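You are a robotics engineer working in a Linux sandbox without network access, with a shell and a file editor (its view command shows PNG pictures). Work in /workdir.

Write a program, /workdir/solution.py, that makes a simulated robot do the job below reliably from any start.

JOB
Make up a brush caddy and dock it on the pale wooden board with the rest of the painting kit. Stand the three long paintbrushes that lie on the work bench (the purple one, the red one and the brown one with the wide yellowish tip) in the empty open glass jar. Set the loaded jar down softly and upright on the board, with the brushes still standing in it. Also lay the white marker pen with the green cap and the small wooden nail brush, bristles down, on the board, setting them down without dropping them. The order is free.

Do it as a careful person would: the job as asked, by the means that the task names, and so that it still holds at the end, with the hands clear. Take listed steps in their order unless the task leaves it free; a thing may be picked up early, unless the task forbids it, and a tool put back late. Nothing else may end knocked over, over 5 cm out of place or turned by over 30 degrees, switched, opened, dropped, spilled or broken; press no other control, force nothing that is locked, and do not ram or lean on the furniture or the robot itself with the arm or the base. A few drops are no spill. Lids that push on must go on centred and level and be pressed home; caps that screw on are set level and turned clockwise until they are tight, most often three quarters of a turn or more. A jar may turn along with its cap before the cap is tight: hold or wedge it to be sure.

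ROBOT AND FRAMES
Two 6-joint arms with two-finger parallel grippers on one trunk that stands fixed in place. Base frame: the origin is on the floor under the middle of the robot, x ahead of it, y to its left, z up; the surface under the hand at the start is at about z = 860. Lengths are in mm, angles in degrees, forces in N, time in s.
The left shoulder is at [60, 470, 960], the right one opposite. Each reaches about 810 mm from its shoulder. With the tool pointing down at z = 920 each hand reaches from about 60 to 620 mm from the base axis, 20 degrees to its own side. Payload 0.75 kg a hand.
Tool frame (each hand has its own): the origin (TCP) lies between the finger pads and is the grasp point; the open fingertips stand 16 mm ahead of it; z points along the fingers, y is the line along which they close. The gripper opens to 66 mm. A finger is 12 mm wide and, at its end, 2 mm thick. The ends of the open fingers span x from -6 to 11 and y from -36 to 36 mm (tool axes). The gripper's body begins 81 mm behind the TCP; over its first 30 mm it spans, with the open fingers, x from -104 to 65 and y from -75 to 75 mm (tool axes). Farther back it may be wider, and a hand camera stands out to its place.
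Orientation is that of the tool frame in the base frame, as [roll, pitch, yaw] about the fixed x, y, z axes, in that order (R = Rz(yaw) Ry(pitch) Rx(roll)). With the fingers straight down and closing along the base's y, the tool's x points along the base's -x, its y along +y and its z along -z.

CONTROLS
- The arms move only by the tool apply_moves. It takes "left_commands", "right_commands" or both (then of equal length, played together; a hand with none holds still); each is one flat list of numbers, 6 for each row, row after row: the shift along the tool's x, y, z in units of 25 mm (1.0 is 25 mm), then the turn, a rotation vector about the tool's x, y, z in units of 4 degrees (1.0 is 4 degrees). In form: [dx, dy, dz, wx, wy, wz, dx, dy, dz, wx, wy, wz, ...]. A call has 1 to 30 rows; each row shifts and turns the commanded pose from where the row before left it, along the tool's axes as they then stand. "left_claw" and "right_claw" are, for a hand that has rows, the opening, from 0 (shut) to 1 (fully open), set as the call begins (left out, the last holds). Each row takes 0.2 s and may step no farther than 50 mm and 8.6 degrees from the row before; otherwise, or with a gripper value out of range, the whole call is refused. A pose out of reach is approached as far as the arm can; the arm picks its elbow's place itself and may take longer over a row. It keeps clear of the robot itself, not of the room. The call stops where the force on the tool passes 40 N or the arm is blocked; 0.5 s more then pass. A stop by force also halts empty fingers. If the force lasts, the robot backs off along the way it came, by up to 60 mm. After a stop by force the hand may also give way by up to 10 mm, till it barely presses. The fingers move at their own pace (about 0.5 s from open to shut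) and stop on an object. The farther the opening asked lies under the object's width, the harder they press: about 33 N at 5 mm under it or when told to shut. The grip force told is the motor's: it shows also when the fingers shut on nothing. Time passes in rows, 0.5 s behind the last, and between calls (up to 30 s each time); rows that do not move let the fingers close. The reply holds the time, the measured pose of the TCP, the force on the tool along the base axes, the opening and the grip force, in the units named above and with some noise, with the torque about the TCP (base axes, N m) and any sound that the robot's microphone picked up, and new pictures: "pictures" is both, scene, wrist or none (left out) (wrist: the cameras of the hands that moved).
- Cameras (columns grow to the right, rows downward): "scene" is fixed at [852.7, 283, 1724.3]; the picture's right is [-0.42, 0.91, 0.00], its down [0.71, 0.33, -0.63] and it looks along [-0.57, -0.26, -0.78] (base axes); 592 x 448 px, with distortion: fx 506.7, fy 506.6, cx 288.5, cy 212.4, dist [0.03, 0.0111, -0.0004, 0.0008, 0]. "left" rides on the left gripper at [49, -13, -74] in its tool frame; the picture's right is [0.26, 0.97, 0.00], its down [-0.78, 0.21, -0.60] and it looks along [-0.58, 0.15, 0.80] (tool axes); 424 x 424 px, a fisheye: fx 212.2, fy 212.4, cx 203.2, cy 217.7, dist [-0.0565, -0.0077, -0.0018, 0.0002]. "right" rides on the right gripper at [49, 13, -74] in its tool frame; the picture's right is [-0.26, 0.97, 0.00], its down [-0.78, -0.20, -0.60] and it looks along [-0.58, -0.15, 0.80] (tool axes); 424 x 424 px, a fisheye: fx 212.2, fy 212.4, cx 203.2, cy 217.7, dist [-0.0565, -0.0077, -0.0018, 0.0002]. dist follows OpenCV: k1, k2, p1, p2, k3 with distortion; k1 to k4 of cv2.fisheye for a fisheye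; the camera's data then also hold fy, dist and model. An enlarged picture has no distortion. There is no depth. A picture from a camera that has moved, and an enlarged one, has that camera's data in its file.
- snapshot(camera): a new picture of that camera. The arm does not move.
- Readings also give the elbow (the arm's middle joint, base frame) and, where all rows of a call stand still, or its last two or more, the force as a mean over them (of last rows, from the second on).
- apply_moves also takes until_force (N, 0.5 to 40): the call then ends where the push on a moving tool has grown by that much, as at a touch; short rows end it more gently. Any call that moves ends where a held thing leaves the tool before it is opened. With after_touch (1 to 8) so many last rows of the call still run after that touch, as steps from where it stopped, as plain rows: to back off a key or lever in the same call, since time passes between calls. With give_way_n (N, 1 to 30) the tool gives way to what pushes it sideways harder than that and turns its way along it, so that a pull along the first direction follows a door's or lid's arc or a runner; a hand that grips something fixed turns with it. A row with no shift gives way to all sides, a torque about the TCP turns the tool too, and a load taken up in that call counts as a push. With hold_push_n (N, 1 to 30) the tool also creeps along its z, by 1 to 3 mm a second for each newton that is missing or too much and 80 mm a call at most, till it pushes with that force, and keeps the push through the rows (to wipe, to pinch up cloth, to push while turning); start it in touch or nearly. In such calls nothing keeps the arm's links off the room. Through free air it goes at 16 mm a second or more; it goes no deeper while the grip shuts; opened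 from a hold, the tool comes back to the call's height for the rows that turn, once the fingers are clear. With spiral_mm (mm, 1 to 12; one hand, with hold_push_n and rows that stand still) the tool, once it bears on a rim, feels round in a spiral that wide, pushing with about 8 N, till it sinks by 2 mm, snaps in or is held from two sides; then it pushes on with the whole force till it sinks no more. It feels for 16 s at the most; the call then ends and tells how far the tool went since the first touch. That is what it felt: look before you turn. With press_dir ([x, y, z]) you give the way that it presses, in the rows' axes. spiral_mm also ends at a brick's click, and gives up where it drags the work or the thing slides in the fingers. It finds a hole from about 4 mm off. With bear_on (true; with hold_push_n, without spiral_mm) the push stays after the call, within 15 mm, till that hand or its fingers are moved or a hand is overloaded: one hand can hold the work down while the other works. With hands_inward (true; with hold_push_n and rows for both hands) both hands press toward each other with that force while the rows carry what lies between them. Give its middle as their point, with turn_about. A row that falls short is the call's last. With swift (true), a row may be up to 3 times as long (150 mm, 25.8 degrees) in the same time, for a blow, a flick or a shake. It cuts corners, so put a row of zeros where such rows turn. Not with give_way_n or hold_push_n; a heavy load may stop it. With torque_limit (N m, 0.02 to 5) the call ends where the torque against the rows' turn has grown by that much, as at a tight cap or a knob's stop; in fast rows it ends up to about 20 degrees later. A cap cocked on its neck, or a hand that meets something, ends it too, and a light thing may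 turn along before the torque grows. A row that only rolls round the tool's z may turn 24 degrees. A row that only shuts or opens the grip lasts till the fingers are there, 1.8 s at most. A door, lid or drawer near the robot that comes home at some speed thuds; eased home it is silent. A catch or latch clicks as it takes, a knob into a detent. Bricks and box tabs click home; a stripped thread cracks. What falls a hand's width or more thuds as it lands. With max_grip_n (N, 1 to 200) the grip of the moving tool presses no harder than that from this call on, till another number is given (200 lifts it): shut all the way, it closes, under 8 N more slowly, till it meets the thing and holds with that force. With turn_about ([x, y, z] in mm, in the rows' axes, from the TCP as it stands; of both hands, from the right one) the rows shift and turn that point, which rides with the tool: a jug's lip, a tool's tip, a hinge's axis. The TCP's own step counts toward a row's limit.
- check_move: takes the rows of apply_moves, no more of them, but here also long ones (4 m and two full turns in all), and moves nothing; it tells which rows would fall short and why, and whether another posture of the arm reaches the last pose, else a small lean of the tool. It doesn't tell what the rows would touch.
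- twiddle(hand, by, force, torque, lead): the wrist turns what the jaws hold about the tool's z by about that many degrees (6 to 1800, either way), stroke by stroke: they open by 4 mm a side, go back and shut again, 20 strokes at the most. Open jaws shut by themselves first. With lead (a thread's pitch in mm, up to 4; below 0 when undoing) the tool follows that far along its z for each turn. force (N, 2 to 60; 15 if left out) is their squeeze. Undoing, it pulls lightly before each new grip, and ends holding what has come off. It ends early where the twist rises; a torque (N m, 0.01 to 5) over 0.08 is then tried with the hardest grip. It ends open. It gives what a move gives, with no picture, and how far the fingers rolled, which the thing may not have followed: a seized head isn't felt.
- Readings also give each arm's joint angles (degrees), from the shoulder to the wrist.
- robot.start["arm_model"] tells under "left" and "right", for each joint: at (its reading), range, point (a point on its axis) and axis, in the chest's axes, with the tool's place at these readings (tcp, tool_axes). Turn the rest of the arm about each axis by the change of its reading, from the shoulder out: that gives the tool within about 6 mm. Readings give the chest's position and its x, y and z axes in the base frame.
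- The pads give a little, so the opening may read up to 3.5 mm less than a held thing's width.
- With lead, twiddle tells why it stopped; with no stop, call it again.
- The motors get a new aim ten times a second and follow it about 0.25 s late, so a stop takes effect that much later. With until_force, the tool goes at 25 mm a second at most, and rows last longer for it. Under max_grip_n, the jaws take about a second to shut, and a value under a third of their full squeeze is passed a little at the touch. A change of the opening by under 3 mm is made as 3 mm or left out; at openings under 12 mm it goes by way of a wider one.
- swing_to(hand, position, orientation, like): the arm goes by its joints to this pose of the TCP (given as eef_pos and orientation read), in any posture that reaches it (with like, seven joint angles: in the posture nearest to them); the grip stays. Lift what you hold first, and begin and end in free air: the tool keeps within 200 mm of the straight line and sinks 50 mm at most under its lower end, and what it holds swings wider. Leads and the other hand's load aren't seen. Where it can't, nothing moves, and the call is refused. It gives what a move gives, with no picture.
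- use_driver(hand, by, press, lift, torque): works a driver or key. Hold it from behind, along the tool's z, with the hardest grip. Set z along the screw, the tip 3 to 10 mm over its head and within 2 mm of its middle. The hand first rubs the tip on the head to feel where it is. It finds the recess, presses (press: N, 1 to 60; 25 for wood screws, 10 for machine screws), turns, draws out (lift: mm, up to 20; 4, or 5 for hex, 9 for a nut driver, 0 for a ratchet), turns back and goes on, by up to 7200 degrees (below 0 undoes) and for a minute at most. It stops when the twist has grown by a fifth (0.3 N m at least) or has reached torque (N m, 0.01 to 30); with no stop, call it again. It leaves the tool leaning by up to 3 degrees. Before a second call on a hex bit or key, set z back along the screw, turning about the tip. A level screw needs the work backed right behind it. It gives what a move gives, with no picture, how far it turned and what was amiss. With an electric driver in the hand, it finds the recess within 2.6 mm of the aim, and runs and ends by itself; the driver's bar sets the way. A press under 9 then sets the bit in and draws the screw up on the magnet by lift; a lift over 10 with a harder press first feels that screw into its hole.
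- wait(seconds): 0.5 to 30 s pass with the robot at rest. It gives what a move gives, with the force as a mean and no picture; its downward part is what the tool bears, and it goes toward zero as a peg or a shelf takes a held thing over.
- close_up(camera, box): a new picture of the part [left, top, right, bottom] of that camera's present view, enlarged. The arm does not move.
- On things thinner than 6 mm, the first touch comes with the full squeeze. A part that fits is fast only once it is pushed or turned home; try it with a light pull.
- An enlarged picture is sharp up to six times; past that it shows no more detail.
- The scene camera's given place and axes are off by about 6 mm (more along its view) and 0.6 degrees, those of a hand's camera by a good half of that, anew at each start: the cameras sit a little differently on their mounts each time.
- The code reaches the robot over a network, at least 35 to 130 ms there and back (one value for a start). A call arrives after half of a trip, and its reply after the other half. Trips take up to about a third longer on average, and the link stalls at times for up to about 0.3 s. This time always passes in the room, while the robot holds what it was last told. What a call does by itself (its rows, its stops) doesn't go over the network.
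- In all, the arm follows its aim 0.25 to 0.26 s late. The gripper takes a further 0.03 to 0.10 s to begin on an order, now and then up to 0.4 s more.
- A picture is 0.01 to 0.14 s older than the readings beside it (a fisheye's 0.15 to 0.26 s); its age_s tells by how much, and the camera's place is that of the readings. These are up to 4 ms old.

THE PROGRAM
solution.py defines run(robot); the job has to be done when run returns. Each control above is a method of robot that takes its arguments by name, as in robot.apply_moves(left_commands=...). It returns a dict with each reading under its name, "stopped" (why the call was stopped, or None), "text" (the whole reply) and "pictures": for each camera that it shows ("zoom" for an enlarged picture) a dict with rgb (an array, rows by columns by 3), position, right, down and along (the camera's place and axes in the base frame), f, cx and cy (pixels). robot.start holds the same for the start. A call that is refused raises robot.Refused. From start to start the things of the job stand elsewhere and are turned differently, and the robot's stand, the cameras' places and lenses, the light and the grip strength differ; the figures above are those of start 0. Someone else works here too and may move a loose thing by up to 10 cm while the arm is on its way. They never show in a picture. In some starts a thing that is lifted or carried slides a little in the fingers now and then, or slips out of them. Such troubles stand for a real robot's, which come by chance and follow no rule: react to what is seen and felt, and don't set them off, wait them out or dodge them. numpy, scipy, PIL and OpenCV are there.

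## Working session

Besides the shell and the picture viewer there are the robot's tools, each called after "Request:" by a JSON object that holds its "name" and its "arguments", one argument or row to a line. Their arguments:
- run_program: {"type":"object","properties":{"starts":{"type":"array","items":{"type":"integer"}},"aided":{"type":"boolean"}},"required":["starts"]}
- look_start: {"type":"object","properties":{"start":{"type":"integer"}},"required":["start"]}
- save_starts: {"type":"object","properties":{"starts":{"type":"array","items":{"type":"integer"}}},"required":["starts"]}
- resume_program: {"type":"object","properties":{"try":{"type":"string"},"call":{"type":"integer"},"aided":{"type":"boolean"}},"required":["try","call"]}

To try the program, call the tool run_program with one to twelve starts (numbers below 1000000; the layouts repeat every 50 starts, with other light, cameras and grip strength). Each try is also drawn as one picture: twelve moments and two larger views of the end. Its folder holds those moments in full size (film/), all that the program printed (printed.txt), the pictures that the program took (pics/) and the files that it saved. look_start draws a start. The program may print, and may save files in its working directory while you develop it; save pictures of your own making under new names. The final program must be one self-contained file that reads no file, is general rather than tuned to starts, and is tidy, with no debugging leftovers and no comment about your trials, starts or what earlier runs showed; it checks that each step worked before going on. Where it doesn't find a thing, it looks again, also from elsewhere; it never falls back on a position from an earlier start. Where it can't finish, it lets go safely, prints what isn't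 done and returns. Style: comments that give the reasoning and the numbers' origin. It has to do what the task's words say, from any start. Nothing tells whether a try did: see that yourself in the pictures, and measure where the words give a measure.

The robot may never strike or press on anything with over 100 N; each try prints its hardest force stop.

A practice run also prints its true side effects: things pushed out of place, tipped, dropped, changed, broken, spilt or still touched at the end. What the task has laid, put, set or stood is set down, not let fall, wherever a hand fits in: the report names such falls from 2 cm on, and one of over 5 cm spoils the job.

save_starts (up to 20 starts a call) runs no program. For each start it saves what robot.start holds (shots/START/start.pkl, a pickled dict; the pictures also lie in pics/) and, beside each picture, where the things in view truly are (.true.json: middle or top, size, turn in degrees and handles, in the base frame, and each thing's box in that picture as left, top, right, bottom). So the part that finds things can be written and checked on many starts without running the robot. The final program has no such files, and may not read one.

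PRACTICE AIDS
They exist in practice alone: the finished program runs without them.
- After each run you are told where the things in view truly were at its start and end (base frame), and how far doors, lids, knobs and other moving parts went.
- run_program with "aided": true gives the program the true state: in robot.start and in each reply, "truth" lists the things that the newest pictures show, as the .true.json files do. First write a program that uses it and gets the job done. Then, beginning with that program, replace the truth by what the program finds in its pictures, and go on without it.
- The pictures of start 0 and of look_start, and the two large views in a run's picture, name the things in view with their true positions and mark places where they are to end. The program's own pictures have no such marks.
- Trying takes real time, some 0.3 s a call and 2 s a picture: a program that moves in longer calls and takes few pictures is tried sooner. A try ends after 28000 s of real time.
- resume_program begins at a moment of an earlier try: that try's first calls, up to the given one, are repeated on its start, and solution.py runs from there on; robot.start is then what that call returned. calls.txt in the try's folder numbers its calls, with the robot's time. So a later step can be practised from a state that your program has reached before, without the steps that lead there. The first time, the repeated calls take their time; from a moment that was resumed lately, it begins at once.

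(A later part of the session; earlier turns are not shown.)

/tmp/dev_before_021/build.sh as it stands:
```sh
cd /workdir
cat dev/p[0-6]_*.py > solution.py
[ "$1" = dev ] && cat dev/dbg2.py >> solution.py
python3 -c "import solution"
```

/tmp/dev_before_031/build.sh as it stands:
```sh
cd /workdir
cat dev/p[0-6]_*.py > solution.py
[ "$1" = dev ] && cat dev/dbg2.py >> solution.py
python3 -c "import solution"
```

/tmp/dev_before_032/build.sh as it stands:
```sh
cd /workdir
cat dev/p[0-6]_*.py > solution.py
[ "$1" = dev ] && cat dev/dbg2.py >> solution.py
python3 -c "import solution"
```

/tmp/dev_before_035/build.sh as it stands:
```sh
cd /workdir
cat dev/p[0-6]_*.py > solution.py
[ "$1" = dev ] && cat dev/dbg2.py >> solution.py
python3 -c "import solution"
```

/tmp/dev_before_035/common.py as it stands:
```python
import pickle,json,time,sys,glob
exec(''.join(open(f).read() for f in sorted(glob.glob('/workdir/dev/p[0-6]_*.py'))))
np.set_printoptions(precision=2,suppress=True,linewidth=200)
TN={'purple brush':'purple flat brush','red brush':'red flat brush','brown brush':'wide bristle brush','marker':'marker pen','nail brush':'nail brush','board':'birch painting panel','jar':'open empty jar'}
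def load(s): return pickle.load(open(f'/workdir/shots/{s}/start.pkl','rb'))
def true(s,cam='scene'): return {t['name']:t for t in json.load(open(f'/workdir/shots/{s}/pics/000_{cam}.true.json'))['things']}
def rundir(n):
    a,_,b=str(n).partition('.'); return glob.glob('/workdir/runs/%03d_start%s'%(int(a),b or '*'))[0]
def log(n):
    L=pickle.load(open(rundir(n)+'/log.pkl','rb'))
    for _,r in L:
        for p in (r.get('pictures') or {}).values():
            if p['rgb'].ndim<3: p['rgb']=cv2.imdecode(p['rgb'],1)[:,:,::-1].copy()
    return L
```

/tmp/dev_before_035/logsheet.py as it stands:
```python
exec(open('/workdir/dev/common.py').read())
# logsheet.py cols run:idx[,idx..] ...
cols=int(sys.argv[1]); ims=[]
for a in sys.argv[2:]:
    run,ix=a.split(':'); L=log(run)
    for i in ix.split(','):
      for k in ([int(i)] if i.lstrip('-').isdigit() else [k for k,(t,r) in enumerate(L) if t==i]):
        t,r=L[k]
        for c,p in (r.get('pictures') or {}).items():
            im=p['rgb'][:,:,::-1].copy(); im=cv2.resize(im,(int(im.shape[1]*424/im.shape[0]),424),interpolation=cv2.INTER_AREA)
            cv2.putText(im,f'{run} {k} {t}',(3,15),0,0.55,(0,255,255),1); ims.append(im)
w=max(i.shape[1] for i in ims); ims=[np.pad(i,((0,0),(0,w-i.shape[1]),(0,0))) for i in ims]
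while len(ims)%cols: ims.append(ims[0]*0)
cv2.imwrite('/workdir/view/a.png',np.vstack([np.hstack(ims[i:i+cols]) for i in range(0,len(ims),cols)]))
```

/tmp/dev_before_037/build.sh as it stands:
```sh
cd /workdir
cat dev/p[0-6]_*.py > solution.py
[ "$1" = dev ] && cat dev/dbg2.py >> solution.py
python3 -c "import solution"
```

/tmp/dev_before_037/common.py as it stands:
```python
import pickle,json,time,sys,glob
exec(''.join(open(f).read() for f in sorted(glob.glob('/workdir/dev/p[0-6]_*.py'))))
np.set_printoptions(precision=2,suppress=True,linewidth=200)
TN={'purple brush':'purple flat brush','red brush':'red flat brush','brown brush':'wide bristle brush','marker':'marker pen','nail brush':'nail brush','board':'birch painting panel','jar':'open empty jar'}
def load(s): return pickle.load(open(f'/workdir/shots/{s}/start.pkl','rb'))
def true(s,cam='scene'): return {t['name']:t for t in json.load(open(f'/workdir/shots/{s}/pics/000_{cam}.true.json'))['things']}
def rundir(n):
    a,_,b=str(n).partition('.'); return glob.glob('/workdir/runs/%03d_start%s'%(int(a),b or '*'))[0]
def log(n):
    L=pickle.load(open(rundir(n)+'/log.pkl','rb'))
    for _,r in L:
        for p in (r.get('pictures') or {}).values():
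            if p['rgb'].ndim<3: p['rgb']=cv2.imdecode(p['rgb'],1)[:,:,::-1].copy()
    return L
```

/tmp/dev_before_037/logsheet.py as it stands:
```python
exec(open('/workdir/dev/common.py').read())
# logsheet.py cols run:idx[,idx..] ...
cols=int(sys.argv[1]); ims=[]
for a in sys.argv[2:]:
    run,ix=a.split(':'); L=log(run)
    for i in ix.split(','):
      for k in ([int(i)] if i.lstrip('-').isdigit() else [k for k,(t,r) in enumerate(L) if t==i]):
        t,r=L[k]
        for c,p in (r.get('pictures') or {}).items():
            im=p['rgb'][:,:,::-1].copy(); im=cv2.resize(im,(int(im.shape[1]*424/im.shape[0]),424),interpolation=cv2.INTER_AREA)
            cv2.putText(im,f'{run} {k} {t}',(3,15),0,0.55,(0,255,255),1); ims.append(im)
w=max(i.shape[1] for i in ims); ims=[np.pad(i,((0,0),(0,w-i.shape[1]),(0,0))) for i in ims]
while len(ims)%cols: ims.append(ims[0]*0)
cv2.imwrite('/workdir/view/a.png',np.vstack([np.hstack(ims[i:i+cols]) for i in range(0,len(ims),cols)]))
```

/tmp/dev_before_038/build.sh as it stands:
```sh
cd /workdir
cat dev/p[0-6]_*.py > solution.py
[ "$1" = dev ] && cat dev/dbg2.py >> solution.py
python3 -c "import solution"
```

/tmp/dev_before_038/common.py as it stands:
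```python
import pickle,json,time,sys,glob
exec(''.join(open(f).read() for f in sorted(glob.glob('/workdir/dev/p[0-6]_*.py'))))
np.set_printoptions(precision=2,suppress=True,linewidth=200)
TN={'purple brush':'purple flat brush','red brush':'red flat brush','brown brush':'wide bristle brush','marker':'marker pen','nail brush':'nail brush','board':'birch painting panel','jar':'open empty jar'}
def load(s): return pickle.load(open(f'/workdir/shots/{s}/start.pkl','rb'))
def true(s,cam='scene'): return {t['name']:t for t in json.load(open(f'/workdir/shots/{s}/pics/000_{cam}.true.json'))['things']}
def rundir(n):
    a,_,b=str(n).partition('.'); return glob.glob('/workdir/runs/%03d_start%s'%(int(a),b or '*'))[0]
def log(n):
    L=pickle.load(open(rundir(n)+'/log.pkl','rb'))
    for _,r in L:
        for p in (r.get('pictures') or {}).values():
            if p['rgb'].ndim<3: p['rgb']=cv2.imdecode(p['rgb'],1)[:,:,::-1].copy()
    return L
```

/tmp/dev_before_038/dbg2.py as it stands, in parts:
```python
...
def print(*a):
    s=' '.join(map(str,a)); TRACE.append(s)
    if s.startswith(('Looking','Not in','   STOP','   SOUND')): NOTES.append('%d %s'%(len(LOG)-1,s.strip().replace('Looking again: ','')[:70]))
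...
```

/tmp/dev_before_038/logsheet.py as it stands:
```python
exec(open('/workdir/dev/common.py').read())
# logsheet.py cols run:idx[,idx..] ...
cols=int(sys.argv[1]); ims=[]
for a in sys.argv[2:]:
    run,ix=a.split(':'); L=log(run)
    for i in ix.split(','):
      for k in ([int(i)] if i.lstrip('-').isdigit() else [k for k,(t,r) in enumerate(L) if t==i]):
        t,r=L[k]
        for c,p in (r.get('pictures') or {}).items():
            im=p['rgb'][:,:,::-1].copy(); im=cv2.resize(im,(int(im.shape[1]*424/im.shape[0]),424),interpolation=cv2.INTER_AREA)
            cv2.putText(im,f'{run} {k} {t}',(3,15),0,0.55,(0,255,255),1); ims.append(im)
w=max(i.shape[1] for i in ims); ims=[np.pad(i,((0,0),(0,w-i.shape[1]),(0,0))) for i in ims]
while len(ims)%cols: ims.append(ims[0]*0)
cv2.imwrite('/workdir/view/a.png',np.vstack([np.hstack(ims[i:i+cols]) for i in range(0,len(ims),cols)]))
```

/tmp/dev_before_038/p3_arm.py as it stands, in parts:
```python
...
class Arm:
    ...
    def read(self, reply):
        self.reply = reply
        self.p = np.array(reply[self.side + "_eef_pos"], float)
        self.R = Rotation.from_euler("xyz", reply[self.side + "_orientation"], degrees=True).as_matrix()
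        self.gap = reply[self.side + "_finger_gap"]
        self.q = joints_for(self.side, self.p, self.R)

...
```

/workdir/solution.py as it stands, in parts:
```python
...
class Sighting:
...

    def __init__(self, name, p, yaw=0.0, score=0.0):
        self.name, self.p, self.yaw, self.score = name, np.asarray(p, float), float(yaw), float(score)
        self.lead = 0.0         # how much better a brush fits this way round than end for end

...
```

Request:
{"name": "run_program", "arguments": {
  "starts": [920,921,922,925,926,929,930,931,932,933,936,938],
  "aided": true
}}

```text
start 920: the program ran to its end; ended at 331 s after 204 calls; force stops 0; side effects: none; picture: runs/041_start920/film.png
truly, at the start (base frame, mm): purple flat brush middle [481.0, 146.0, 865.0], turned -83.0 degrees; open empty jar middle [548.0, -59.0, 903.0], turned 22.0 degrees; red flat brush middle [434.0, 188.0, 865.0], turned 89.0 degrees; wide bristle brush middle [441.0, -309.0, 865.0], turned 14.0 degrees; birch painting panel middle [392.0, -86.0, 869.0], turned 90.0 degrees; marker pen middle [335.0, 200.0, 869.0], turned 139.0 degrees; nail brush middle [333.0, -389.0, 877.0], turned 21.0 degrees
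truly, at the end (base frame, mm): purple flat brush middle [438.0, -33.0, 974.0], turned -12.0 degrees; open empty jar middle [415.0, -36.0, 921.0], turned 21.0 degrees; red flat brush middle [426.0, -33.0, 972.0], turned -5.0 degrees; wide bristle brush middle [435.0, -43.0, 970.0], turned -11.0 degrees; birch painting panel middle [393.0, -85.0, 869.0], turned 90.0 degrees; marker pen middle [351.0, -89.0, 887.0], turned -88.0 degrees; nail brush middle [413.0, -123.0, 895.0], turned -53.0 degrees; pestle middle [407.0, 679.0, 954.0], turned -34.0 degrees; mortar middle [436.0, 660.0, 905.0], turned -60.0 degrees; weighing dish middle [450.0, 490.0, 875.0], turned -90.0 degrees; recipe card middle [380.0, -830.0, 860.0], its own corners [[338.0, -769.0, 860.0], [347.0, -896.0, 860.0], [422.0, -891.0, 860.0], [413.0, -764.0, 860.0]], 100% lying open; batch stamp middle [530.0, -770.0, 899.0], turned -90.0 degrees
OK calls 205 cpu 44 inset [11, 6, 7] apart [15, 24, 13] | 58 regrip 35; 65 regrip 35

start 921: the program ran to its end; ended at 298 s after 178 calls; force stops 0; side effects: none; picture: runs/041_start921/film.png
truly, at the start (base frame, mm): purple flat brush middle [440.0, 220.0, 865.0], turned -90.0 degrees; open empty jar middle [467.0, -24.0, 903.0], turned -92.0 degrees; red flat brush middle [320.0, 314.0, 865.0], turned 17.0 degrees; wide bristle brush middle [491.0, -353.0, 865.0], turned 104.0 degrees; birch painting panel middle [314.0, -16.0, 869.0], turned 87.0 degrees; marker pen middle [320.0, 127.0, 869.0], turned 20.0 degrees; nail brush middle [346.0, -343.0, 877.0], turned 29.0 degrees; red-stained jar lid middle [597.0, -37.0, 865.0], turned 90.0 degrees; red pigment jar middle [632.0, -133.0, 917.0], turned -90.0 degrees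; navy jar lid middle [634.0, 81.0, 865.0], turned -90.0 degrees
truly, at the end (base frame, mm): purple flat brush middle [365.0, 39.0, 973.0], turned -1.0 degrees; open empty jar middle [342.0, 32.0, 921.0], turned -92.0 degrees; red flat brush middle [356.0, 48.0, 971.0], turned 8.0 degrees; wide bristle brush middle [363.0, 27.0, 970.0], turned -7.0 degrees; birch painting panel middle [315.0, -16.0, 869.0], turned 87.0 degrees; marker pen middle [275.0, -14.0, 887.0], turned 90.0 degrees; nail brush middle [330.0, -50.0, 895.0], turned 125.0 degrees; weighing dish middle [400.0, 540.0, 875.0], turned -90.0 degrees; mortar middle [386.0, 710.0, 905.0], turned -60.0 degrees; recipe card middle [330.0, -780.0, 860.0], its own corners [[288.0, -719.0, 860.0], [297.0, -846.0, 860.0], [372.0, -841.0, 860.0], [363.0, -714.0, 860.0]], 100% lying open; batch stamp middle [480.0, -720.0, 899.0], turned -90.0 degrees; porcelain muller middle [535.0, 560.0, 911.0], turned -90.0 degrees
OK calls 179 cpu 43 inset [12, 9, 7] apart [8, 24, 10] | 55 regrip 35; 60 regrip 35

start 922: the program ran to its end; ended at 344 s after 196 calls; force stops 1, the hardest at 40 N; side effects: none; picture: runs/041_start922/film.png
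truly, at the start (base frame, mm): purple flat brush middle [377.0, 280.0, 865.0], turned 76.0 degrees; open empty jar middle [442.0, -33.0, 903.0], turned 154.0 degrees; red flat brush middle [300.0, 170.0, 865.0], turned -90.0 degrees; wide bristle brush middle [403.0, -381.0, 865.0], turned 71.0 degrees; birch painting panel middle [285.0, -69.0, 869.0], turned 86.0 degrees; marker pen middle [251.0, 113.0, 869.0], turned 72.0 degrees; nail brush middle [304.0, -264.0, 877.0], turned 80.0 degrees; pigment spoon middle [550.0, 175.0, 867.0], turned 5.0 degrees; navy jar lid middle [584.0, 31.0, 865.0], turned -90.0 degrees; red-stained jar lid middle [547.0, -87.0, 865.0], turned 90.0 degrees; red pigment jar middle [582.0, -183.0, 917.0], turned -90.0 degrees
truly, at the end (base frame, mm): purple flat brush middle [332.0, -18.0, 975.0], turned -12.0 degrees; open empty jar middle [309.0, -24.0, 921.0], turned 154.0 degrees; red flat brush middle [321.0, -24.0, 971.0], turned -18.0 degrees; wide bristle brush middle [329.0, -32.0, 970.0], turned -18.0 degrees; birch painting panel middle [286.0, -69.0, 869.0], turned 86.0 degrees; marker pen middle [238.0, -70.0, 887.0], turned -95.0 degrees; nail brush middle [306.0, -113.0, 895.0], turned -64.0 degrees; pestle middle [307.0, 679.0, 954.0], turned -34.0 degrees; mortar middle [336.0, 660.0, 905.0], turned -60.0 degrees; weighing dish middle [350.0, 490.0, 875.0], turned -90.0 degrees; porcelain muller middle [485.0, 510.0, 911.0], turned -90.0 degrees; recipe card middle [280.0, -830.0, 860.0], its own corners [[238.0, -769.0, 860.0], [247.0, -896.0, 860.0], [322.0, -891.0, 860.0], [313.0, -764.0, 860.0]], 100% lying open; batch stamp middle [430.0, -770.0, 899.0], turned -90.0 degrees
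truly, parts that move: right hot plate heat dial turns from 210 (shut) to 0 (open) degrees: 210 at the start, 210 to 210 on the way, 210 at the end
OK calls 197 cpu 50 inset [7, 2, 10] apart [28, 25, 9] | ~20 marker pen [-5 53  0]; 20 the marker is not where it was; 59 regrip 35; 65 regrip 35; 117 STOP 117 stopped in row 1 (left hand): the force on the tool passed it; 122 regrip 8

start 925: the program ran to its end; ended at 366 s after 214 calls; force stops 0; side effects: none; picture: runs/041_start925/film.png
truly, at the start (base frame, mm): purple flat brush middle [490.0, 220.0, 865.0], turned -90.0 degrees; open empty jar middle [574.0, 124.0, 903.0], turned 129.0 degrees; red flat brush middle [430.0, 193.0, 865.0], turned -88.0 degrees; wide bristle brush middle [515.0, -322.0, 865.0], turned 71.0 degrees; birch painting panel middle [385.0, -52.0, 869.0], turned 56.0 degrees; marker pen middle [369.0, 159.0, 869.0], turned -98.0 degrees; nail brush middle [335.0, -240.0, 877.0], turned -124.0 degrees
truly, at the end (base frame, mm): purple flat brush middle [450.0, -24.0, 973.0], turned -7.0 degrees; open empty jar middle [427.0, -24.0, 921.0], turned 111.0 degrees; red flat brush middle [445.0, -12.0, 969.0], turned 3.0 degrees; wide bristle brush middle [446.0, -34.0, 970.0], turned -8.0 degrees; birch painting panel middle [384.0, -51.0, 869.0], turned 56.0 degrees; marker pen middle [348.0, -26.0, 887.0], turned 57.0 degrees; nail brush middle [377.0, -93.0, 895.0], turned -85.0 degrees; recipe card middle [380.0, -780.0, 860.0], its own corners [[338.0, -719.0, 860.0], [347.0, -846.0, 860.0], [422.0, -841.0, 860.0], [413.0, -714.0, 860.0]], 100% lying open; batch stamp middle [530.0, -720.0, 899.0], turned -90.0 degrees; porcelain muller middle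 [585.0, 560.0, 911.0], turned -90.0 degrees
truly, parts that move: right hot plate heat dial turns from 210 (shut) to 0 (open) degrees: 210 at the start, 210 to 210 on the way, 210 at the end
OK calls 215 cpu 54 inset [10, 8, 10] apart [13, 23, 12] | 54 regrip 35; 59 regrip 35

start 926: the program ran to its end; ended at 404 s after 235 calls; force stops 0; side effects: none; picture: runs/041_start926/film.png
truly, at the start (base frame, mm): purple flat brush middle [433.0, 254.0, 865.0], turned -92.0 degrees; open empty jar middle [462.0, 48.0, 903.0], turned 7.0 degrees; red flat brush middle [377.0, 224.0, 865.0], turned -100.0 degrees; wide bristle brush middle [482.0, -119.0, 865.0], turned 90.0 degrees; birch painting panel middle [340.0, -10.0, 869.0], turned -90.0 degrees; marker pen middle [254.0, 290.0, 869.0], turned 89.0 degrees; nail brush middle [278.0, -315.0, 877.0], turned 83.0 degrees; red-stained jar lid middle [597.0, -38.0, 865.0], turned 90.0 degrees; red pigment jar middle [632.0, -133.0, 917.0], turned -90.0 degrees; pigment spoon middle [600.0, 225.0, 867.0], turned 5.0 degrees; violet pigment jar middle [670.0, -58.0, 917.0], turned -90.0 degrees
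truly, at the end (base frame, mm): purple flat brush middle [384.0, 50.0, 974.0], turned 7.0 degrees; open empty jar middle [363.0, 38.0, 921.0], turned 7.0 degrees; red flat brush middle [383.0, 41.0, 966.0], turned 8.0 degrees; wide bristle brush middle [384.0, 31.0, 971.0], turned 5.0 degrees; birch painting panel middle [340.0, -10.0, 869.0], turned -90.0 degrees; marker pen middle [299.0, -12.0, 887.0], turned 92.0 degrees; nail brush middle [361.0, -50.0, 895.0], turned 130.0 degrees; pestle middle [357.0, 729.0, 954.0], turned -34.0 degrees; weighing dish middle [400.0, 540.0, 875.0], turned -90.0 degrees; mortar middle [386.0, 710.0, 905.0], turned -60.0 degrees; recipe card middle [330.0, -780.0, 860.0], its own corners [[288.0, -719.0, 860.0], [296.0, -846.0, 860.0], [372.0, -841.0, 860.0], [363.0, -714.0, 860.0]], 100% lying open; porcelain muller middle [535.0, 560.0, 911.0], turned -90.0 degrees
OK calls 236 cpu 61 inset [12, 4, 8] apart [13, 23, 15] | 68 regrip 35; ~105 purple fla [ 59 -63   0]; 106 the purple brush is not where it was

start 929: the program ran to its end; ended at 341 s after 208 calls; force stops 0; side effects: none; picture: runs/041_start929/film.png
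truly, at the start (base frame, mm): purple flat brush middle [421.0, 227.0, 865.0], turned -66.0 degrees; open empty jar middle [504.0, 9.0, 903.0], turned -9.0 degrees; red flat brush middle [350.0, 120.0, 865.0], turned -90.0 degrees; wide bristle brush middle [466.0, -374.0, 865.0], turned -108.0 degrees; birch painting panel middle [339.0, -159.0, 869.0], turned -96.0 degrees; marker pen middle [289.0, 111.0, 869.0], turned 115.0 degrees; nail brush middle [366.0, -326.0, 877.0], turned 92.0 degrees; red-stained jar lid middle [597.0, -138.0, 865.0], turned 90.0 degrees; pigment spoon middle [600.0, 125.0, 867.0], turned 5.0 degrees; red pigment jar middle [632.0, -233.0, 917.0], turned -90.0 degrees
truly, at the end (base frame, mm): purple flat brush middle [391.0, -111.0, 973.0], turned 3.0 degrees; open empty jar middle [367.0, -112.0, 921.0], turned -7.0 degrees; red flat brush middle [385.0, -101.0, 968.0], turned 9.0 degrees; wide bristle brush middle [387.0, -121.0, 973.0], turned 12.0 degrees; birch painting panel middle [339.0, -159.0, 869.0], turned -96.0 degrees; marker pen middle [293.0, -152.0, 887.0], turned 84.0 degrees; nail brush middle [345.0, -192.0, 895.0], turned -59.0 degrees; recipe card middle [330.0, -880.0, 860.0], its own corners [[287.0, -819.0, 860.0], [296.0, -946.0, 860.0], [372.0, -941.0, 860.0], [363.0, -814.0, 860.0]], 100% lying open; batch stamp middle [480.0, -820.0, 899.0], turned -90.0 degrees
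truly, parts that move: right hot plate heat dial turns from 210 (shut) to 0 (open) degrees: 210 at the start, 210 to 210 on the way, 210 at the end; left hot plate heat dial turns from 210 (shut) to 0 (open) degrees: 210 at the start, 210 to 210 on the way, 210 at the end
OK calls 209 cpu 52 inset [9, 13, 7] apart [6, 24, 14] | 67 regrip 35; 100 tip at [ 6. -5. 23.]; 139 tip at [ 5. -9. 23.]

start 930: the program ran to its end; ended at 316 s after 188 calls; force stops 0; side effects: none; picture: runs/041_start930/film.png
truly, at the start (base frame, mm): purple flat brush middle [418.0, 233.0, 865.0], turned -88.0 degrees; open empty jar middle [414.0, 36.0, 903.0], turned 116.0 degrees; red flat brush middle [309.0, 324.0, 865.0], turned -68.0 degrees; wide bristle brush middle [427.0, -178.0, 865.0], turned 70.0 degrees; birch painting panel middle [278.0, -1.0, 869.0], turned -93.0 degrees; marker pen middle [202.0, 275.0, 869.0], turned 95.0 degrees; nail brush middle [316.0, -198.0, 877.0], turned 175.0 degrees; red pigment jar middle [582.0, -83.0, 917.0], turned -90.0 degrees; red-stained jar lid middle [547.0, 12.0, 865.0], turned 90.0 degrees; pigment spoon middle [550.0, 275.0, 867.0], turned 5.0 degrees; lilac tissue middle [549.0, -203.0, 860.0], its own corners [[527.0, -126.0, 860.0], [476.0, -235.0, 860.0], [571.0, -279.0, 860.0], [622.0, -171.0, 860.0]], 100% lying open; pencil middle [571.0, -142.0, 863.0], turned 157.0 degrees; white tissue middle [547.0, -224.0, 861.0], its own corners [[518.0, -150.0, 861.0], [477.0, -262.0, 860.0], [575.0, -298.0, 860.0], [616.0, -186.0, 862.0]], 100% lying open; navy jar lid middle [584.0, 131.0, 865.0], turned -90.0 degrees; violet pigment jar middle [620.0, -8.0, 917.0], turned -90.0 degrees; dried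 dye root middle [652.0, -132.0, 951.0], turned -141.0 degrees
truly, at the end (base frame, mm): purple flat brush middle [318.0, 40.0, 976.0], turned -11.0 degrees; open empty jar middle [302.0, 44.0, 921.0], turned 115.0 degrees; red flat brush middle [323.0, 46.0, 967.0], turned -12.0 degrees; wide bristle brush middle [320.0, 31.0, 971.0], turned -11.0 degrees; birch painting panel middle [278.0, -1.0, 869.0], turned -93.0 degrees; marker pen middle [233.0, 3.0, 887.0], turned 82.0 degrees; nail brush middle [294.0, -38.0, 895.0], turned -51.0 degrees; weighing dish middle [350.0, 590.0, 875.0], turned -90.0 degrees; recipe card middle [280.0, -730.0, 860.0], its own corners [[238.0, -669.0, 860.0], [246.0, -796.0, 860.0], [322.0, -791.0, 860.0], [313.0, -664.0, 860.0]], 100% lying open; mortar middle [336.0, 760.0, 905.0], turned -60.0 degrees; batch stamp middle [430.0, -670.0, 899.0], turned -90.0 degrees; porcelain muller middle [485.0, 610.0, 911.0], turned -90.0 degrees; ink pad middle [330.0, -900.0, 868.0], turned -90.0 degrees
truly, parts that move: right hot plate heat dial turns from 210 (shut) to 0 (open) degrees: 210 at the start, 210 to 210 on the way, 210 at the end
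OK calls 189 cpu 42 inset [5, 6, 10] apart [15, 20, 12] | 56 regrip 35; 61 regrip 35

start 931: the program ran to its end; ended at 330 s after 197 calls; force stops 0; side effects: none; picture: runs/041_start931/film.png
truly, at the start (base frame, mm): purple flat brush middle [408.0, 200.0, 865.0], turned -86.0 degrees; open empty jar middle [504.0, -5.0, 903.0], turned 111.0 degrees; red flat brush middle [344.0, 274.0, 865.0], turned -96.0 degrees; wide bristle brush middle [420.0, -334.0, 865.0], turned -115.0 degrees; birch painting panel middle [352.0, -3.0, 869.0], turned 0.0 degrees; marker pen middle [279.0, 298.0, 869.0], turned -107.0 degrees; nail brush middle [276.0, -163.0, 877.0], turned 133.0 degrees; pigment spoon middle [600.0, 225.0, 867.0], turned 5.0 degrees; red pigment jar middle [632.0, -133.0, 917.0], turned -90.0 degrees; red-stained jar lid middle [597.0, -37.0, 865.0], turned 90.0 degrees; navy jar lid middle [634.0, 81.0, 865.0], turned -90.0 degrees; lilac tissue middle [599.0, -253.0, 860.0], its own corners [[577.0, -176.0, 860.0], [526.0, -284.0, 860.0], [621.0, -329.0, 860.0], [672.0, -221.0, 860.0]], 100% lying open; weighing dish middle [400.0, 540.0, 875.0], turned -90.0 degrees; granite grinding slab middle [615.0, 385.0, 870.0], turned -87.0 degrees
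truly, at the end (base frame, mm): purple flat brush middle [404.0, -41.0, 977.0], turned -44.0 degrees; open empty jar middle [396.0, -25.0, 921.0], turned 111.0 degrees; red flat brush middle [409.0, -19.0, 973.0], turned -21.0 degrees; wide bristle brush middle [418.0, -21.0, 970.0], turned 21.0 degrees; birch painting panel middle [352.0, -5.0, 869.0], turned 0.0 degrees; marker pen middle [355.0, 37.0, 887.0], turned -1.0 degrees; nail brush middle [314.0, -16.0, 895.0], turned -138.0 degrees; weighing dish middle [400.0, 540.0, 875.0], turned -90.0 degrees; recipe card middle [330.0, -780.0, 860.0], its own corners [[288.0, -719.0, 860.0], [297.0, -846.0, 860.0], [372.0, -841.0, 860.0], [363.0, -714.0, 860.0]], 100% lying open; batch stamp middle [480.0, -720.0, 899.0], turned -90.0 degrees
OK calls 198 cpu 47 inset [12, 9, 11] apart [3, 17, 13] | 56 regrip 35; 62 regrip 35

start 932: the program ran to its end; ended at 327 s after 185 calls; force stops 0; side effects: none; picture: runs/041_start932/film.png
truly, at the start (base frame, mm): purple flat brush middle [443.0, 206.0, 865.0], turned 92.0 degrees; open empty jar middle [453.0, 13.0, 903.0], turned 2.0 degrees; red flat brush middle [377.0, 225.0, 865.0], turned -109.0 degrees; wide bristle brush middle [423.0, -318.0, 865.0], turned -177.0 degrees; birch painting panel middle [340.0, -10.0, 869.0], turned -90.0 degrees; marker pen middle [292.0, 263.0, 869.0], turned -87.0 degrees; nail brush middle [301.0, -221.0, 877.0], turned -104.0 degrees; red-stained jar lid middle [597.0, -37.0, 865.0], turned 90.0 degrees; red pigment jar middle [632.0, -133.0, 917.0], turned -90.0 degrees; lilac tissue middle [599.0, -253.0, 860.0], its own corners [[577.0, -176.0, 860.0], [526.0, -284.0, 860.0], [621.0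, -329.0, 860.0], [672.0, -221.0, 860.0]], 100% lying open
truly, at the end (base frame, mm): purple flat brush middle [380.0, 35.0, 972.0], turned 4.0 degrees; open empty jar middle [356.0, 33.0, 921.0], turned 1.0 degrees; red flat brush middle [373.0, 45.0, 968.0], turned 14.0 degrees; wide bristle brush middle [377.0, 24.0, 971.0], turned 0.0 degrees; birch painting panel middle [336.0, -9.0, 869.0], turned -90.0 degrees; marker pen middle [297.0, -9.0, 887.0], turned 91.0 degrees; nail brush middle [359.0, -49.0, 895.0], turned 133.0 degrees; weighing dish middle [400.0, 540.0, 875.0], turned -90.0 degrees; recipe card middle [330.0, -780.0, 860.0], its own corners [[288.0, -719.0, 860.0], [297.0, -846.0, 860.0], [372.0, -841.0, 860.0], [363.0, -714.0, 860.0]], 100% lying open; batch stamp middle [480.0, -720.0, 899.0], turned -90.0 degrees; porcelain muller middle [535.0, 560.0, 911.0], turned -90.0 degrees
OK calls 186 cpu 46 inset [15, 1, 11] apart [12, 17, 9] | 55 regrip 35; 62 regrip 35

start 933: the program ran to its end; ended at 374 s after 228 calls; force stops 0; side effects: none; picture: runs/041_start933/film.png
truly, at the start (base frame, mm): purple flat brush middle [475.0, 176.0, 865.0], turned 4.0 degrees; open empty jar middle [490.0, 59.0, 903.0], turned -28.0 degrees; red flat brush middle [391.0, 366.0, 865.0], turned -18.0 degrees; wide bristle brush middle [392.0, -194.0, 865.0], turned 5.0 degrees; birch painting panel middle [317.0, 7.0, 869.0], turned 83.0 degrees; marker pen middle [355.0, 254.0, 869.0], turned -19.0 degrees; nail brush middle [367.0, -327.0, 877.0], turned 44.0 degrees; red pigment jar middle [632.0, -83.0, 917.0], turned -90.0 degrees; red-stained jar lid middle [597.0, 13.0, 865.0], turned 90.0 degrees; lilac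 tissue middle [599.0, -203.0, 860.0], its own corners [[577.0, -126.0, 860.0], [526.0, -234.0, 860.0], [621.0, -279.0, 860.0], [672.0, -171.0, 860.0]], 100% lying open; pigment spoon middle [600.0, 275.0, 867.0], turned 5.0 degrees; white tissue middle [597.0, -224.0, 861.0], its own corners [[568.0, -150.0, 861.0], [527.0, -262.0, 860.0], [625.0, -298.0, 860.0], [666.0, -186.0, 862.0]], 100% lying open; pencil middle [621.0, -142.0, 863.0], turned 157.0 degrees; navy jar lid middle [634.0, 131.0, 865.0], turned -90.0 degrees
truly, at the end (base frame, mm): purple flat brush middle [360.0, 69.0, 975.0], turned 13.0 degrees; open empty jar middle [341.0, 54.0, 921.0], turned -27.0 degrees; red flat brush middle [361.0, 60.0, 967.0], turned 11.0 degrees; wide bristle brush middle [362.0, 50.0, 971.0], turned 10.0 degrees; birch painting panel middle [321.0, 6.0, 869.0], turned 83.0 degrees; marker pen middle [276.0, 16.0, 887.0], turned 83.0 degrees; nail brush middle [330.0, -30.0, 895.0], turned -58.0 degrees; weighing dish middle [400.0, 590.0, 875.0], turned -90.0 degrees; pestle middle [357.0, 779.0, 954.0], turned -34.0 degrees; mortar middle [386.0, 760.0, 905.0], turned -60.0 degrees; batch stamp middle [480.0, -670.0, 899.0], turned -90.0 degrees; porcelain muller middle [535.0, 610.0, 911.0], turned -90.0 degrees; ink pad middle [380.0, -900.0, 868.0], turned -90.0 degrees
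truly, parts that move: right hot plate heat dial turns from 210 (shut) to 0 (open) degrees: 210 at the start, 210 to 210 on the way, 210 at the end
OK calls 229 cpu 54 inset [10, 12, 6] apart [10, 17, 11] | 61 regrip 35

start 936: the program ran to its end; ended at 350 s after 215 calls; force stops 0; side effects: none; picture: runs/041_start936/film.png
truly, at the start (base frame, mm): purple flat brush middle [472.0, 332.0, 865.0], turned 69.0 degrees; open empty jar middle [524.0, 123.0, 903.0], turned -38.0 degrees; red flat brush middle [302.0, 365.0, 865.0], turned -88.0 degrees; wide bristle brush middle [402.0, -156.0, 865.0], turned 13.0 degrees; birch painting panel middle [369.0, 53.0, 869.0], turned -102.0 degrees; marker pen middle [361.0, 247.0, 869.0], turned 90.0 degrees; nail brush middle [346.0, -248.0, 877.0], turned -27.0 degrees; recipe card middle [380.0, -730.0, 860.0], its own corners [[338.0, -669.0, 860.0], [347.0, -796.0, 860.0], [422.0, -791.0, 860.0], [413.0, -664.0, 860.0]], 100% lying open; batch stamp middle [530.0, -670.0, 899.0], turned -90.0 degrees; weighing dish middle [450.0, 590.0, 875.0], turned -90.0 degrees; pigment spoon middle [650.0, 275.0, 867.0], turned 5.0 degrees
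truly, at the end (base frame, mm): purple flat brush middle [426.0, 93.0, 972.0], turned -12.0 degrees; open empty jar middle [403.0, 98.0, 921.0], turned -39.0 degrees; red flat brush middle [424.0, 104.0, 968.0], turned -6.0 degrees; wide bristle brush middle [421.0, 84.0, 974.0], turned 2.0 degrees; birch painting panel middle [368.0, 54.0, 869.0], turned -102.0 degrees; marker pen middle [326.0, 67.0, 887.0], turned 77.0 degrees; nail brush middle [377.0, 20.0, 895.0], turned -66.0 degrees; recipe card middle [380.0, -730.0, 860.0], its own corners [[338.0, -669.0, 860.0], [347.0, -796.0, 860.0], [422.0, -791.0, 860.0], [413.0, -664.0, 860.0]], 100% lying open; weighing dish middle [450.0, 590.0, 875.0], turned -90.0 degrees; pestle middle [407.0, 779.0, 954.0], turned -34.0 degrees; mortar middle [436.0, 760.0, 905.0], turned -60.0 degrees; batch stamp middle [530.0, -670.0, 899.0], turned -90.0 degrees
truly, parts that move: right hot plate heat dial turns from 210 (shut) to 0 (open) degrees: 210 at the start, 210 to 210 on the way, 210 at the end
OK calls 216 cpu 51 inset [11, 11, 6] apart [11, 24, 10] | 52 regrip 35; 58 regrip 35; 106 regrip 9

start 938: the program ran to its end; ended at 324 s after 217 calls; force stops 0; side effects: none; picture: runs/041_start938/film.png
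truly, at the start (base frame, mm): purple flat brush middle [352.0, 211.0, 865.0], turned -88.0 degrees; open empty jar middle [404.0, -5.0, 903.0], turned 87.0 degrees; red flat brush middle [395.0, 161.0, 865.0], turned 86.0 degrees; wide bristle brush middle [371.0, -297.0, 865.0], turned -57.0 degrees; birch painting panel middle [389.0, -123.0, 869.0], turned 177.0 degrees; marker pen middle [258.0, 134.0, 869.0], turned -85.0 degrees; nail brush middle [230.0, -281.0, 877.0], turned 119.0 degrees; red pigment jar middle [582.0, -183.0, 917.0], turned -90.0 degrees; red-stained jar lid middle [547.0, -87.0, 865.0], turned 90.0 degrees; lilac tissue middle [549.0, -303.0, 860.0], its own corners [[527.0, -226.0, 860.0], [476.0, -334.0, 860.0], [571.0, -379.0, 860.0], [622.0, -271.0, 860.0]], 100% lying open; pencil middle [571.0, -242.0, 863.0], turned 157.0 degrees; white tissue middle [547.0, -324.0, 861.0], its own corners [[518.0, -250.0, 861.0], [477.0, -362.0, 860.0], [575.0, -398.0, 860.0], [616.0, -286.0, 862.0]], 100% lying open; violet pigment jar middle [620.0, -108.0, 917.0], turned -90.0 degrees; navy jar lid middle [584.0, 31.0, 865.0], turned -90.0 degrees; ochre pigment jar middle [644.0, -228.0, 918.0], turned -90.0 degrees; pigment spoon middle [550.0, 175.0, 867.0], turned 5.0 degrees
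truly, at the end (base frame, mm): purple flat brush middle [452.0, -96.0, 978.0], turned -5.0 degrees; open empty jar middle [440.0, -100.0, 921.0], turned 88.0 degrees; red flat brush middle [460.0, -94.0, 968.0], turned -7.0 degrees; wide bristle brush middle [461.0, -104.0, 969.0], turned -9.0 degrees; birch painting panel middle [389.0, -123.0, 869.0], turned 177.0 degrees; marker pen middle [376.0, -157.0, 886.0], turned 175.0 degrees; nail brush middle [354.0, -93.0, 895.0], turned 135.0 degrees; recipe card middle [280.0, -830.0, 860.0], its own corners [[238.0, -769.0, 860.0], [247.0, -896.0, 860.0], [322.0, -891.0, 860.0], [313.0, -764.0, 860.0]], 100% lying open; batch stamp middle [430.0, -770.0, 899.0], turned -90.0 degrees
truly, parts that move: right hot plate heat dial turns from 210 (shut) to 0 (open) degrees: 210 at the start, 210 to 210 on the way, 210 at the end
OK calls 218 cpu 54 inset [11, -3, 5] apart [14, 20, 12] | 56 regrip 35; 63 regrip 35
```

```bash
cd /workdir && grep -E "^ *(STOP|~)? ?(11[0-9]|12[0-4]) " runs/041_start922/trace.txt | grep -v has_fallen | cut -c1-200; python3 - <<'E'
exec(open('dev/common.py').read())
L=pickle.load(open('runs/041_start922/log.pkl','rb'))
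for i in range(112,124):
    r=L[i][1]; k=r['call'][1]
    print(i,r['left_eef_pos'],r['left_orientation'],r['left_force'],r['left_finger_gap'],r['left_joint angles'],{a:b for a,b in k.items() if 'commands' not in a and a!='press_dir'},len(k.get('left_commands',[]))//6)
E
python3 dev/logsheet.py 2 41.922:112,113
```

```text
110 stand_in_jar   <left purple brush az180 t15 r0>
  110 standing -> 0.40 -10 
111 pick   <left purple brush az180 t15 r0>
  111 home_in -> <purple brush [378.8 287.2 860. ] y77 s0.84 err [1.8 7.2] 1> 
  111 refine -> <purple brush [377.8 285.2 860. ] y77 s0.99 err [0.8 5.2] 1 lead 0.43> 
  112 home_in -> <purple brush [378.4 285.2 860. ] y76 s0.84 err [1.4 5.2] 0> 
  116 touch_down -> True z 874.1 gap 33.6 F [2.9, 1.8, 13.6]
   STOP 117 stopped in row 1 (left hand): the force on the tool passed its limit at 40 N (the readings are from after the stop); the commanded pose is now the measured one
  117 grip -> 12.0 z 874.0
  122 grip -> 8.0 z 877.0
  123 lift -> None gap 8.0
  124 gauging_spot -> [376.8  90.7 860. ] 
112 [384.1, 308.8, 897.7] [179.3, -15.1, -102.6] [2.2, -1.9, 7.5] 33.6 [18.1, 8.0, 0.0, 113.9, 17.9, 58.7, 85.9] {'pictures': 'wrist'} 4
113 [383.5, 307.9, 886.6] [-179.9, -15.1, -103.9] [3.2, -0.5, 6.7] 33.6 [18.4, 8.8, 0.0, 115.2, 18.2, 56.1, 84.2] {} 2
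114 [384.1, 307.2, 876.9] [-179.9, -15.0, -104.0] [3.7, -0.8, 6.1] 33.6 [18.5, 10.1, 0.0, 115.7, 18.6, 54.4, 83.5] {'hold_push_n': 3} 9
115 [383.8, 307.3, 874.1] [-179.8, -15.0, -104.1] [0.2, 0.2, 5.8] 33.6 [18.5, 10.3, 0.0, 116.0, 18.7, 53.8, 83.2] {'hold_push_n': 3} 9
116 [383.9, 307.3, 874.1] [-179.8, -15.1, -104.1] [2.9, 1.8, 13.6] 33.6 [18.5, 10.3, 0.0, 116.0, 18.8, 53.8, 83.2] {'hold_push_n': 3} 9
117 [381.8, 306.9, 874.0] [179.8, -15.3, -104.3] [3.2, -1.5, 1.1] 12.0 [18.4, 10.3, 0.0, 116.1, 19.0, 54.2, 82.8] {'left_claw': 0.0} 4
118 [380.9, 307.4, 874.0] [179.5, -15.3, -104.4] [0.0, -0.1, -0.4] 34.4 [18.4, 10.3, 0.0, 116.1, 18.9, 54.5, 82.8] {'left_claw': 0.5151515151515151} 4
119 [383.8, 307.6, 882.2] [-179.9, -15.0, -104.0] [-1.8, 1.4, -10.3] 34.4 [18.4, 9.4, 0.0, 115.4, 18.4, 55.3, 83.9] {} 2
120 [382.2, 306.6, 880.7] [-179.7, -15.4, -104.7] [4.7, -1.1, 5.5] 34.4 [18.5, 9.4, 0.0, 115.8, 18.9, 55.0, 82.8] {} 4
121 [381.1, 307.3, 877.4] [179.6, -15.3, -104.4] [-1.5, -0.4, 3.5] 34.4 [18.4, 9.9, 0.0, 115.9, 18.8, 55.0, 83.0] {} 3
122 [380.6, 307.5, 877.0] [179.5, -15.3, -104.3] [3.1, 0.0, 7.0] 8.0 [18.4, 9.9, 0.0, 116.0, 18.8, 55.0, 83.1] {'left_claw': 0.0} 4
123 [381.8, 308.6, 908.2] [179.5, -14.9, -104.4] [-0.7, 0.2, -10.8] 8.0 [18.4, 6.7, 0.0, 113.2, 17.2, 60.6, 85.4] {} 4
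```

```bash
cd /workdir && sh dev/build.sh && python3 - <<'E'
import ast,re,collections
src=open('solution.py').read(); t=ast.parse(src)
names=collections.Counter(re.findall(r'[A-Za-z_]\w*',re.sub(r'#.*','',src)))
for n in ast.walk(t):
    if isinstance(n,(ast.FunctionDef,ast.ClassDef)) and names[n.name]<2 and n.name not in('run','__init__'): print('unused def',n.name)
    if isinstance(n,ast.FunctionDef):
        st={x.id for x in ast.walk(n) if isinstance(x,ast.Name) and isinstance(x.ctx,ast.Store)}|{a.arg for a in n.args.args}
        ld={x.id for x in ast.walk(n) if isinstance(x,ast.Name) and isinstance(x.ctx,ast.Load)}
        if st-ld-{'_','self'}: print(n.name,st-ld-{'_','self'})
for n in t.body:
    if isinstance(n,ast.Assign):
        for x in ast.walk(n.targets[0]):
            if isinstance(x,ast.Name) and names[x.id]<2: print('unused const',x.id)
print(len(src.split('\n')), max(map(len,src.split('\n'))))
E
grep -nE "truth|pickle|open\(|print\(|trial|start [0-9]|runs? " solution.py | cut -c1-160; awk '/def load_error/,/def lower_into_jar/' solution.py
```

```text
1678 120
157:# Shapes in mm, measured in rectified close-ups; +x runs to the bristles or to the cap.
211:        run = np.append(0, np.cumsum(np.linalg.norm(np.diff(corners, axis=0), axis=1)))
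1667:            print("Looking again:", trouble)
1677:    print("Not in place: " + ", ".join(undone) if undone else "The caddy and the kit are on the board.")
    def load_error(self, arm, spot, height):
        """How far beside a spot the held thing appears, if it is that high over it; nothing if it doesn't show."""
        scene, believed = self.scene, Sighting(spot.name, spot.p + UP * height, spot.yaw)
        if spot.name == "nail brush":   # the hand hides it from the fixed camera, but the hand camera sees the board
            arm.grip(0, rows=1, look="wrist")
            board, held = scene.seen["board"], Sighting(spot.name, spot.p + arm.p - arm.held.at(spot)[0], spot.yaw)
            view = scene.apart_from(arm.view(), "board").without([held.body(5)])
            fit = scan(view, "board", board.p + UP * (held.p - believed.p), 35, board.yaw + np.arange(-6, 7, 2), 1.5)[0]
            error = at_height(board.place((held.p - fit.p) @ turn(UP, fit.yaw))[0] - spot.p, 0)
            # A third of the board's edge has to be in sight, and the error no more than the arm can make.
            return error * (fit.score > 0.15 and np.linalg.norm(error) < 25)
        if spot.name == "jar":
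            fit = fit_rim(scene.jar_close_up(believed), believed, 18)
        else:
            view = scene.close_up(believed.p + UP * 15, 95)
            fit = scan(view, spot.name, believed.p, 26, believed.yaw + np.array([-3, 0, 3]), 1)[0]
        return (fit.p - believed.p) * (fit.score > 0.3)     # the fingers always hide a part

    def set_down(self, arm, spot, p, R):
        """Set the held thing on its spot, for which the tool should come to about that pose."""
        # In the air its height is as unsure as its place: it is taken to be at the nearest point of its line of sight.
        error, sight = self.load_error(arm, spot, arm.p[2] - p[2]), unit(spot.p - self.scene.overview.position)
        self.lower(arm, at_height(arm.p - error + sight * (sight @ error), p[2]), R)
        # At rest its height is known.
        error = self.load_error(arm, spot, 0)
        if np.linalg.norm(error) > 6:
            p = arm.p - error
            arm.go(arm.p + UP * 20, R, step=6)
            self.lower(arm, p, R)
        self.let_go(arm, spot)

    def bring_to_board(self, arm, grasp, spots):
        """Set the held thing down on the board, which is checked once more from just above it."""
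        name, scene = grasp.name, self.scene
        # The arm errs in height as it did at the pick; sideways only if the hand goes neither far nor round.
        offset = self.offset * (1 if name == "jar" else UP)
        for _ in range(3):
            cost, way = self.planner.setting(grasp, self.planner.roomiest(name, spots)[1])
            if cost == np.inf:
                break
            hold, spot = way
            p, R = hold.at(spot)
            self.travel(arm, p + offset + UP * 25, R, step=12 if name == "jar" else 20, within=4)
            if not scene.board_moved():
                self.set_down(arm, spot, p + offset, R)
                self.placed.add(name)
                return
            self.over_origin(arm)
            scene.survey()
            if "board" not in scene.seen:
                break
            spots = self.planner.layout()
        raise Trouble("the %s cannot be brought to the board" % name)

    def gauge(self, arm, grasp, azimuth):
        """How far the held brush's tip is from where the readings put it, and whether that is known sideways too.

        The height may be off by 20 mm, and one camera can't tell that from an error to the side. So the brush
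        is stood on the bench: then its height is felt, and its tip is seen against a pale, plain ground."""
        spot = self.planner.gauging_spot(grasp, azimuth)
        if spot is None:
            return np.zeros(3), False
        p, R = grasp.upright(spot, azimuth, HANGING_LEAN)
        self.travel(arm, p + UP * 45, R, step=30, within=6)
        arm.go(p + UP * 25, R, step=8)
        touched = arm.touch_down(p[2] - 28)
        believed = arm.p + arm.R @ R.T @ (spot - p)
        shift, score = fit_tip(self.scene.close_up(spot + UP * 30, 90), at_height(believed, BENCH_Z), azimuth, 35)
        arm.go(p + UP * 60, R, step=20)
        if not touched or not arm.holds() or believed[2] > BENCH_Z + 30:
            raise Trouble("the %s has slipped in the fingers" % grasp.name)
        seen = score > 0.8
        return UP * (BENCH_Z - believed[2]) + shift * seen, seen

    def sight_tip(self, arm, pose, tip, azimuth, before, reach):
        """How far the held brush's tip appears from `tip`, where the pose should put it, and the score."""
        view = self.check_jar()[0]
        p, R = pose
        return fit_tip(view, arm.p + arm.R @ R.T @ (tip - p), azimuth, reach, before)

    def tip_error(self, arm, grasp, azimuth, error, before, reach):
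        """Hold the brush on end beside the jar's mouth and see how far its tip is off to the side, and how surely."""
        jar, axis = self.scene.seen["jar"], hanging(azimuth)

        def paleness(tip):      # the dark handle shows best against the bench, the brightest thing in blue
            axes = np.column_stack([axis, unit(np.cross(axis, before.position - tip))])
            colours, seen = before.sample(View.grid(tip + 25 * axis, (55, 14), 2, axes))
            return np.mean(np.minimum(colours[..., 2], 1) * seen)

        def pose(tip):
            return grasp.upright(tip - error, azimuth, HANGING_LEAN)

        tips = [jar.p + UP * (JAR_HEIGHT + 25) + 45 * heading(azimuth + swing) for swing in range(120, 241, 30)]
        tips = [tip for tip in tips if reachable(arm.side, *pose(tip)) is not None]
        best = None, 0.0
        for tip in sorted(tips, key=paleness, reverse=True)[:3]:
            self.travel(arm, *pose(tip), step=30, within=4)
            best = max(best, self.sight_tip(arm, pose(tip), tip, azimuth, before, reach), key=lambda found: found[1])
            if best[1] > CLEAR_TIP:
                break
        return best

    def aim_at_jar(self, arm, grasp, azimuth, before):
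        """Bring the held brush's tip over the jar's mouth; gives the poses that lead in from there."""
        scene, jar = self.scene, self.scene.seen["jar"]
        error, gauged = self.gauge(arm, grasp, azimuth)
        # On the way from the gauging spot, the arm's error changes by 10 mm at most. To look no farther
        # than that keeps the shaft from passing for the tip where the tip itself is faint.
        shift, surety = self.tip_error(arm, grasp, azimuth, error, before, (9, 15) if gauged else 35)
        if surety < (FAINT_TIP / 2 if gauged else FAINT_TIP):
            raise Trouble("the tip of the %s does not show" % grasp.name)
        if gauged and surety < CLEAR_TIP:       # a faint sighting tells less than the gauging did
            shift = np.zeros(3)
        # A brush goes in beside those before it, not onto them, if the aim is sure enough for that.
        foot = jar.p + heading(azimuth + 90) * SIGN[arm.side] * (8 if scene.standing and surety > CLEAR_TIP else 0)
        tips = [(foot + UP * height - heading(azimuth) * near, lean) for height, near, lean in WAY_IN]
        # Over the mouth, standing brushes may hide the tip, which looks like an error along the line
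        # of sight. So after a clear sighting, it is only checked across that line.
        reach = (3, 20) if gauged or surety > CLEAR_TIP else 35
        for _ in range(3):
            error = error + shift
            poses = [grasp.upright(tip - error, azimuth, lean) for tip, lean in tips]
            arm.go(*poses[0], step=15, within=3)
            shift, score = self.sight_tip(arm, poses[0], tips[0][0], azimuth, before, reach)
            if score < CLEAR_TIP or np.linalg.norm(shift) < 5:
                return poses
        raise Trouble("the tip of the %s does not stay over the jar" % grasp.name)

    def lower_into_jar(self, arm, poses):
```

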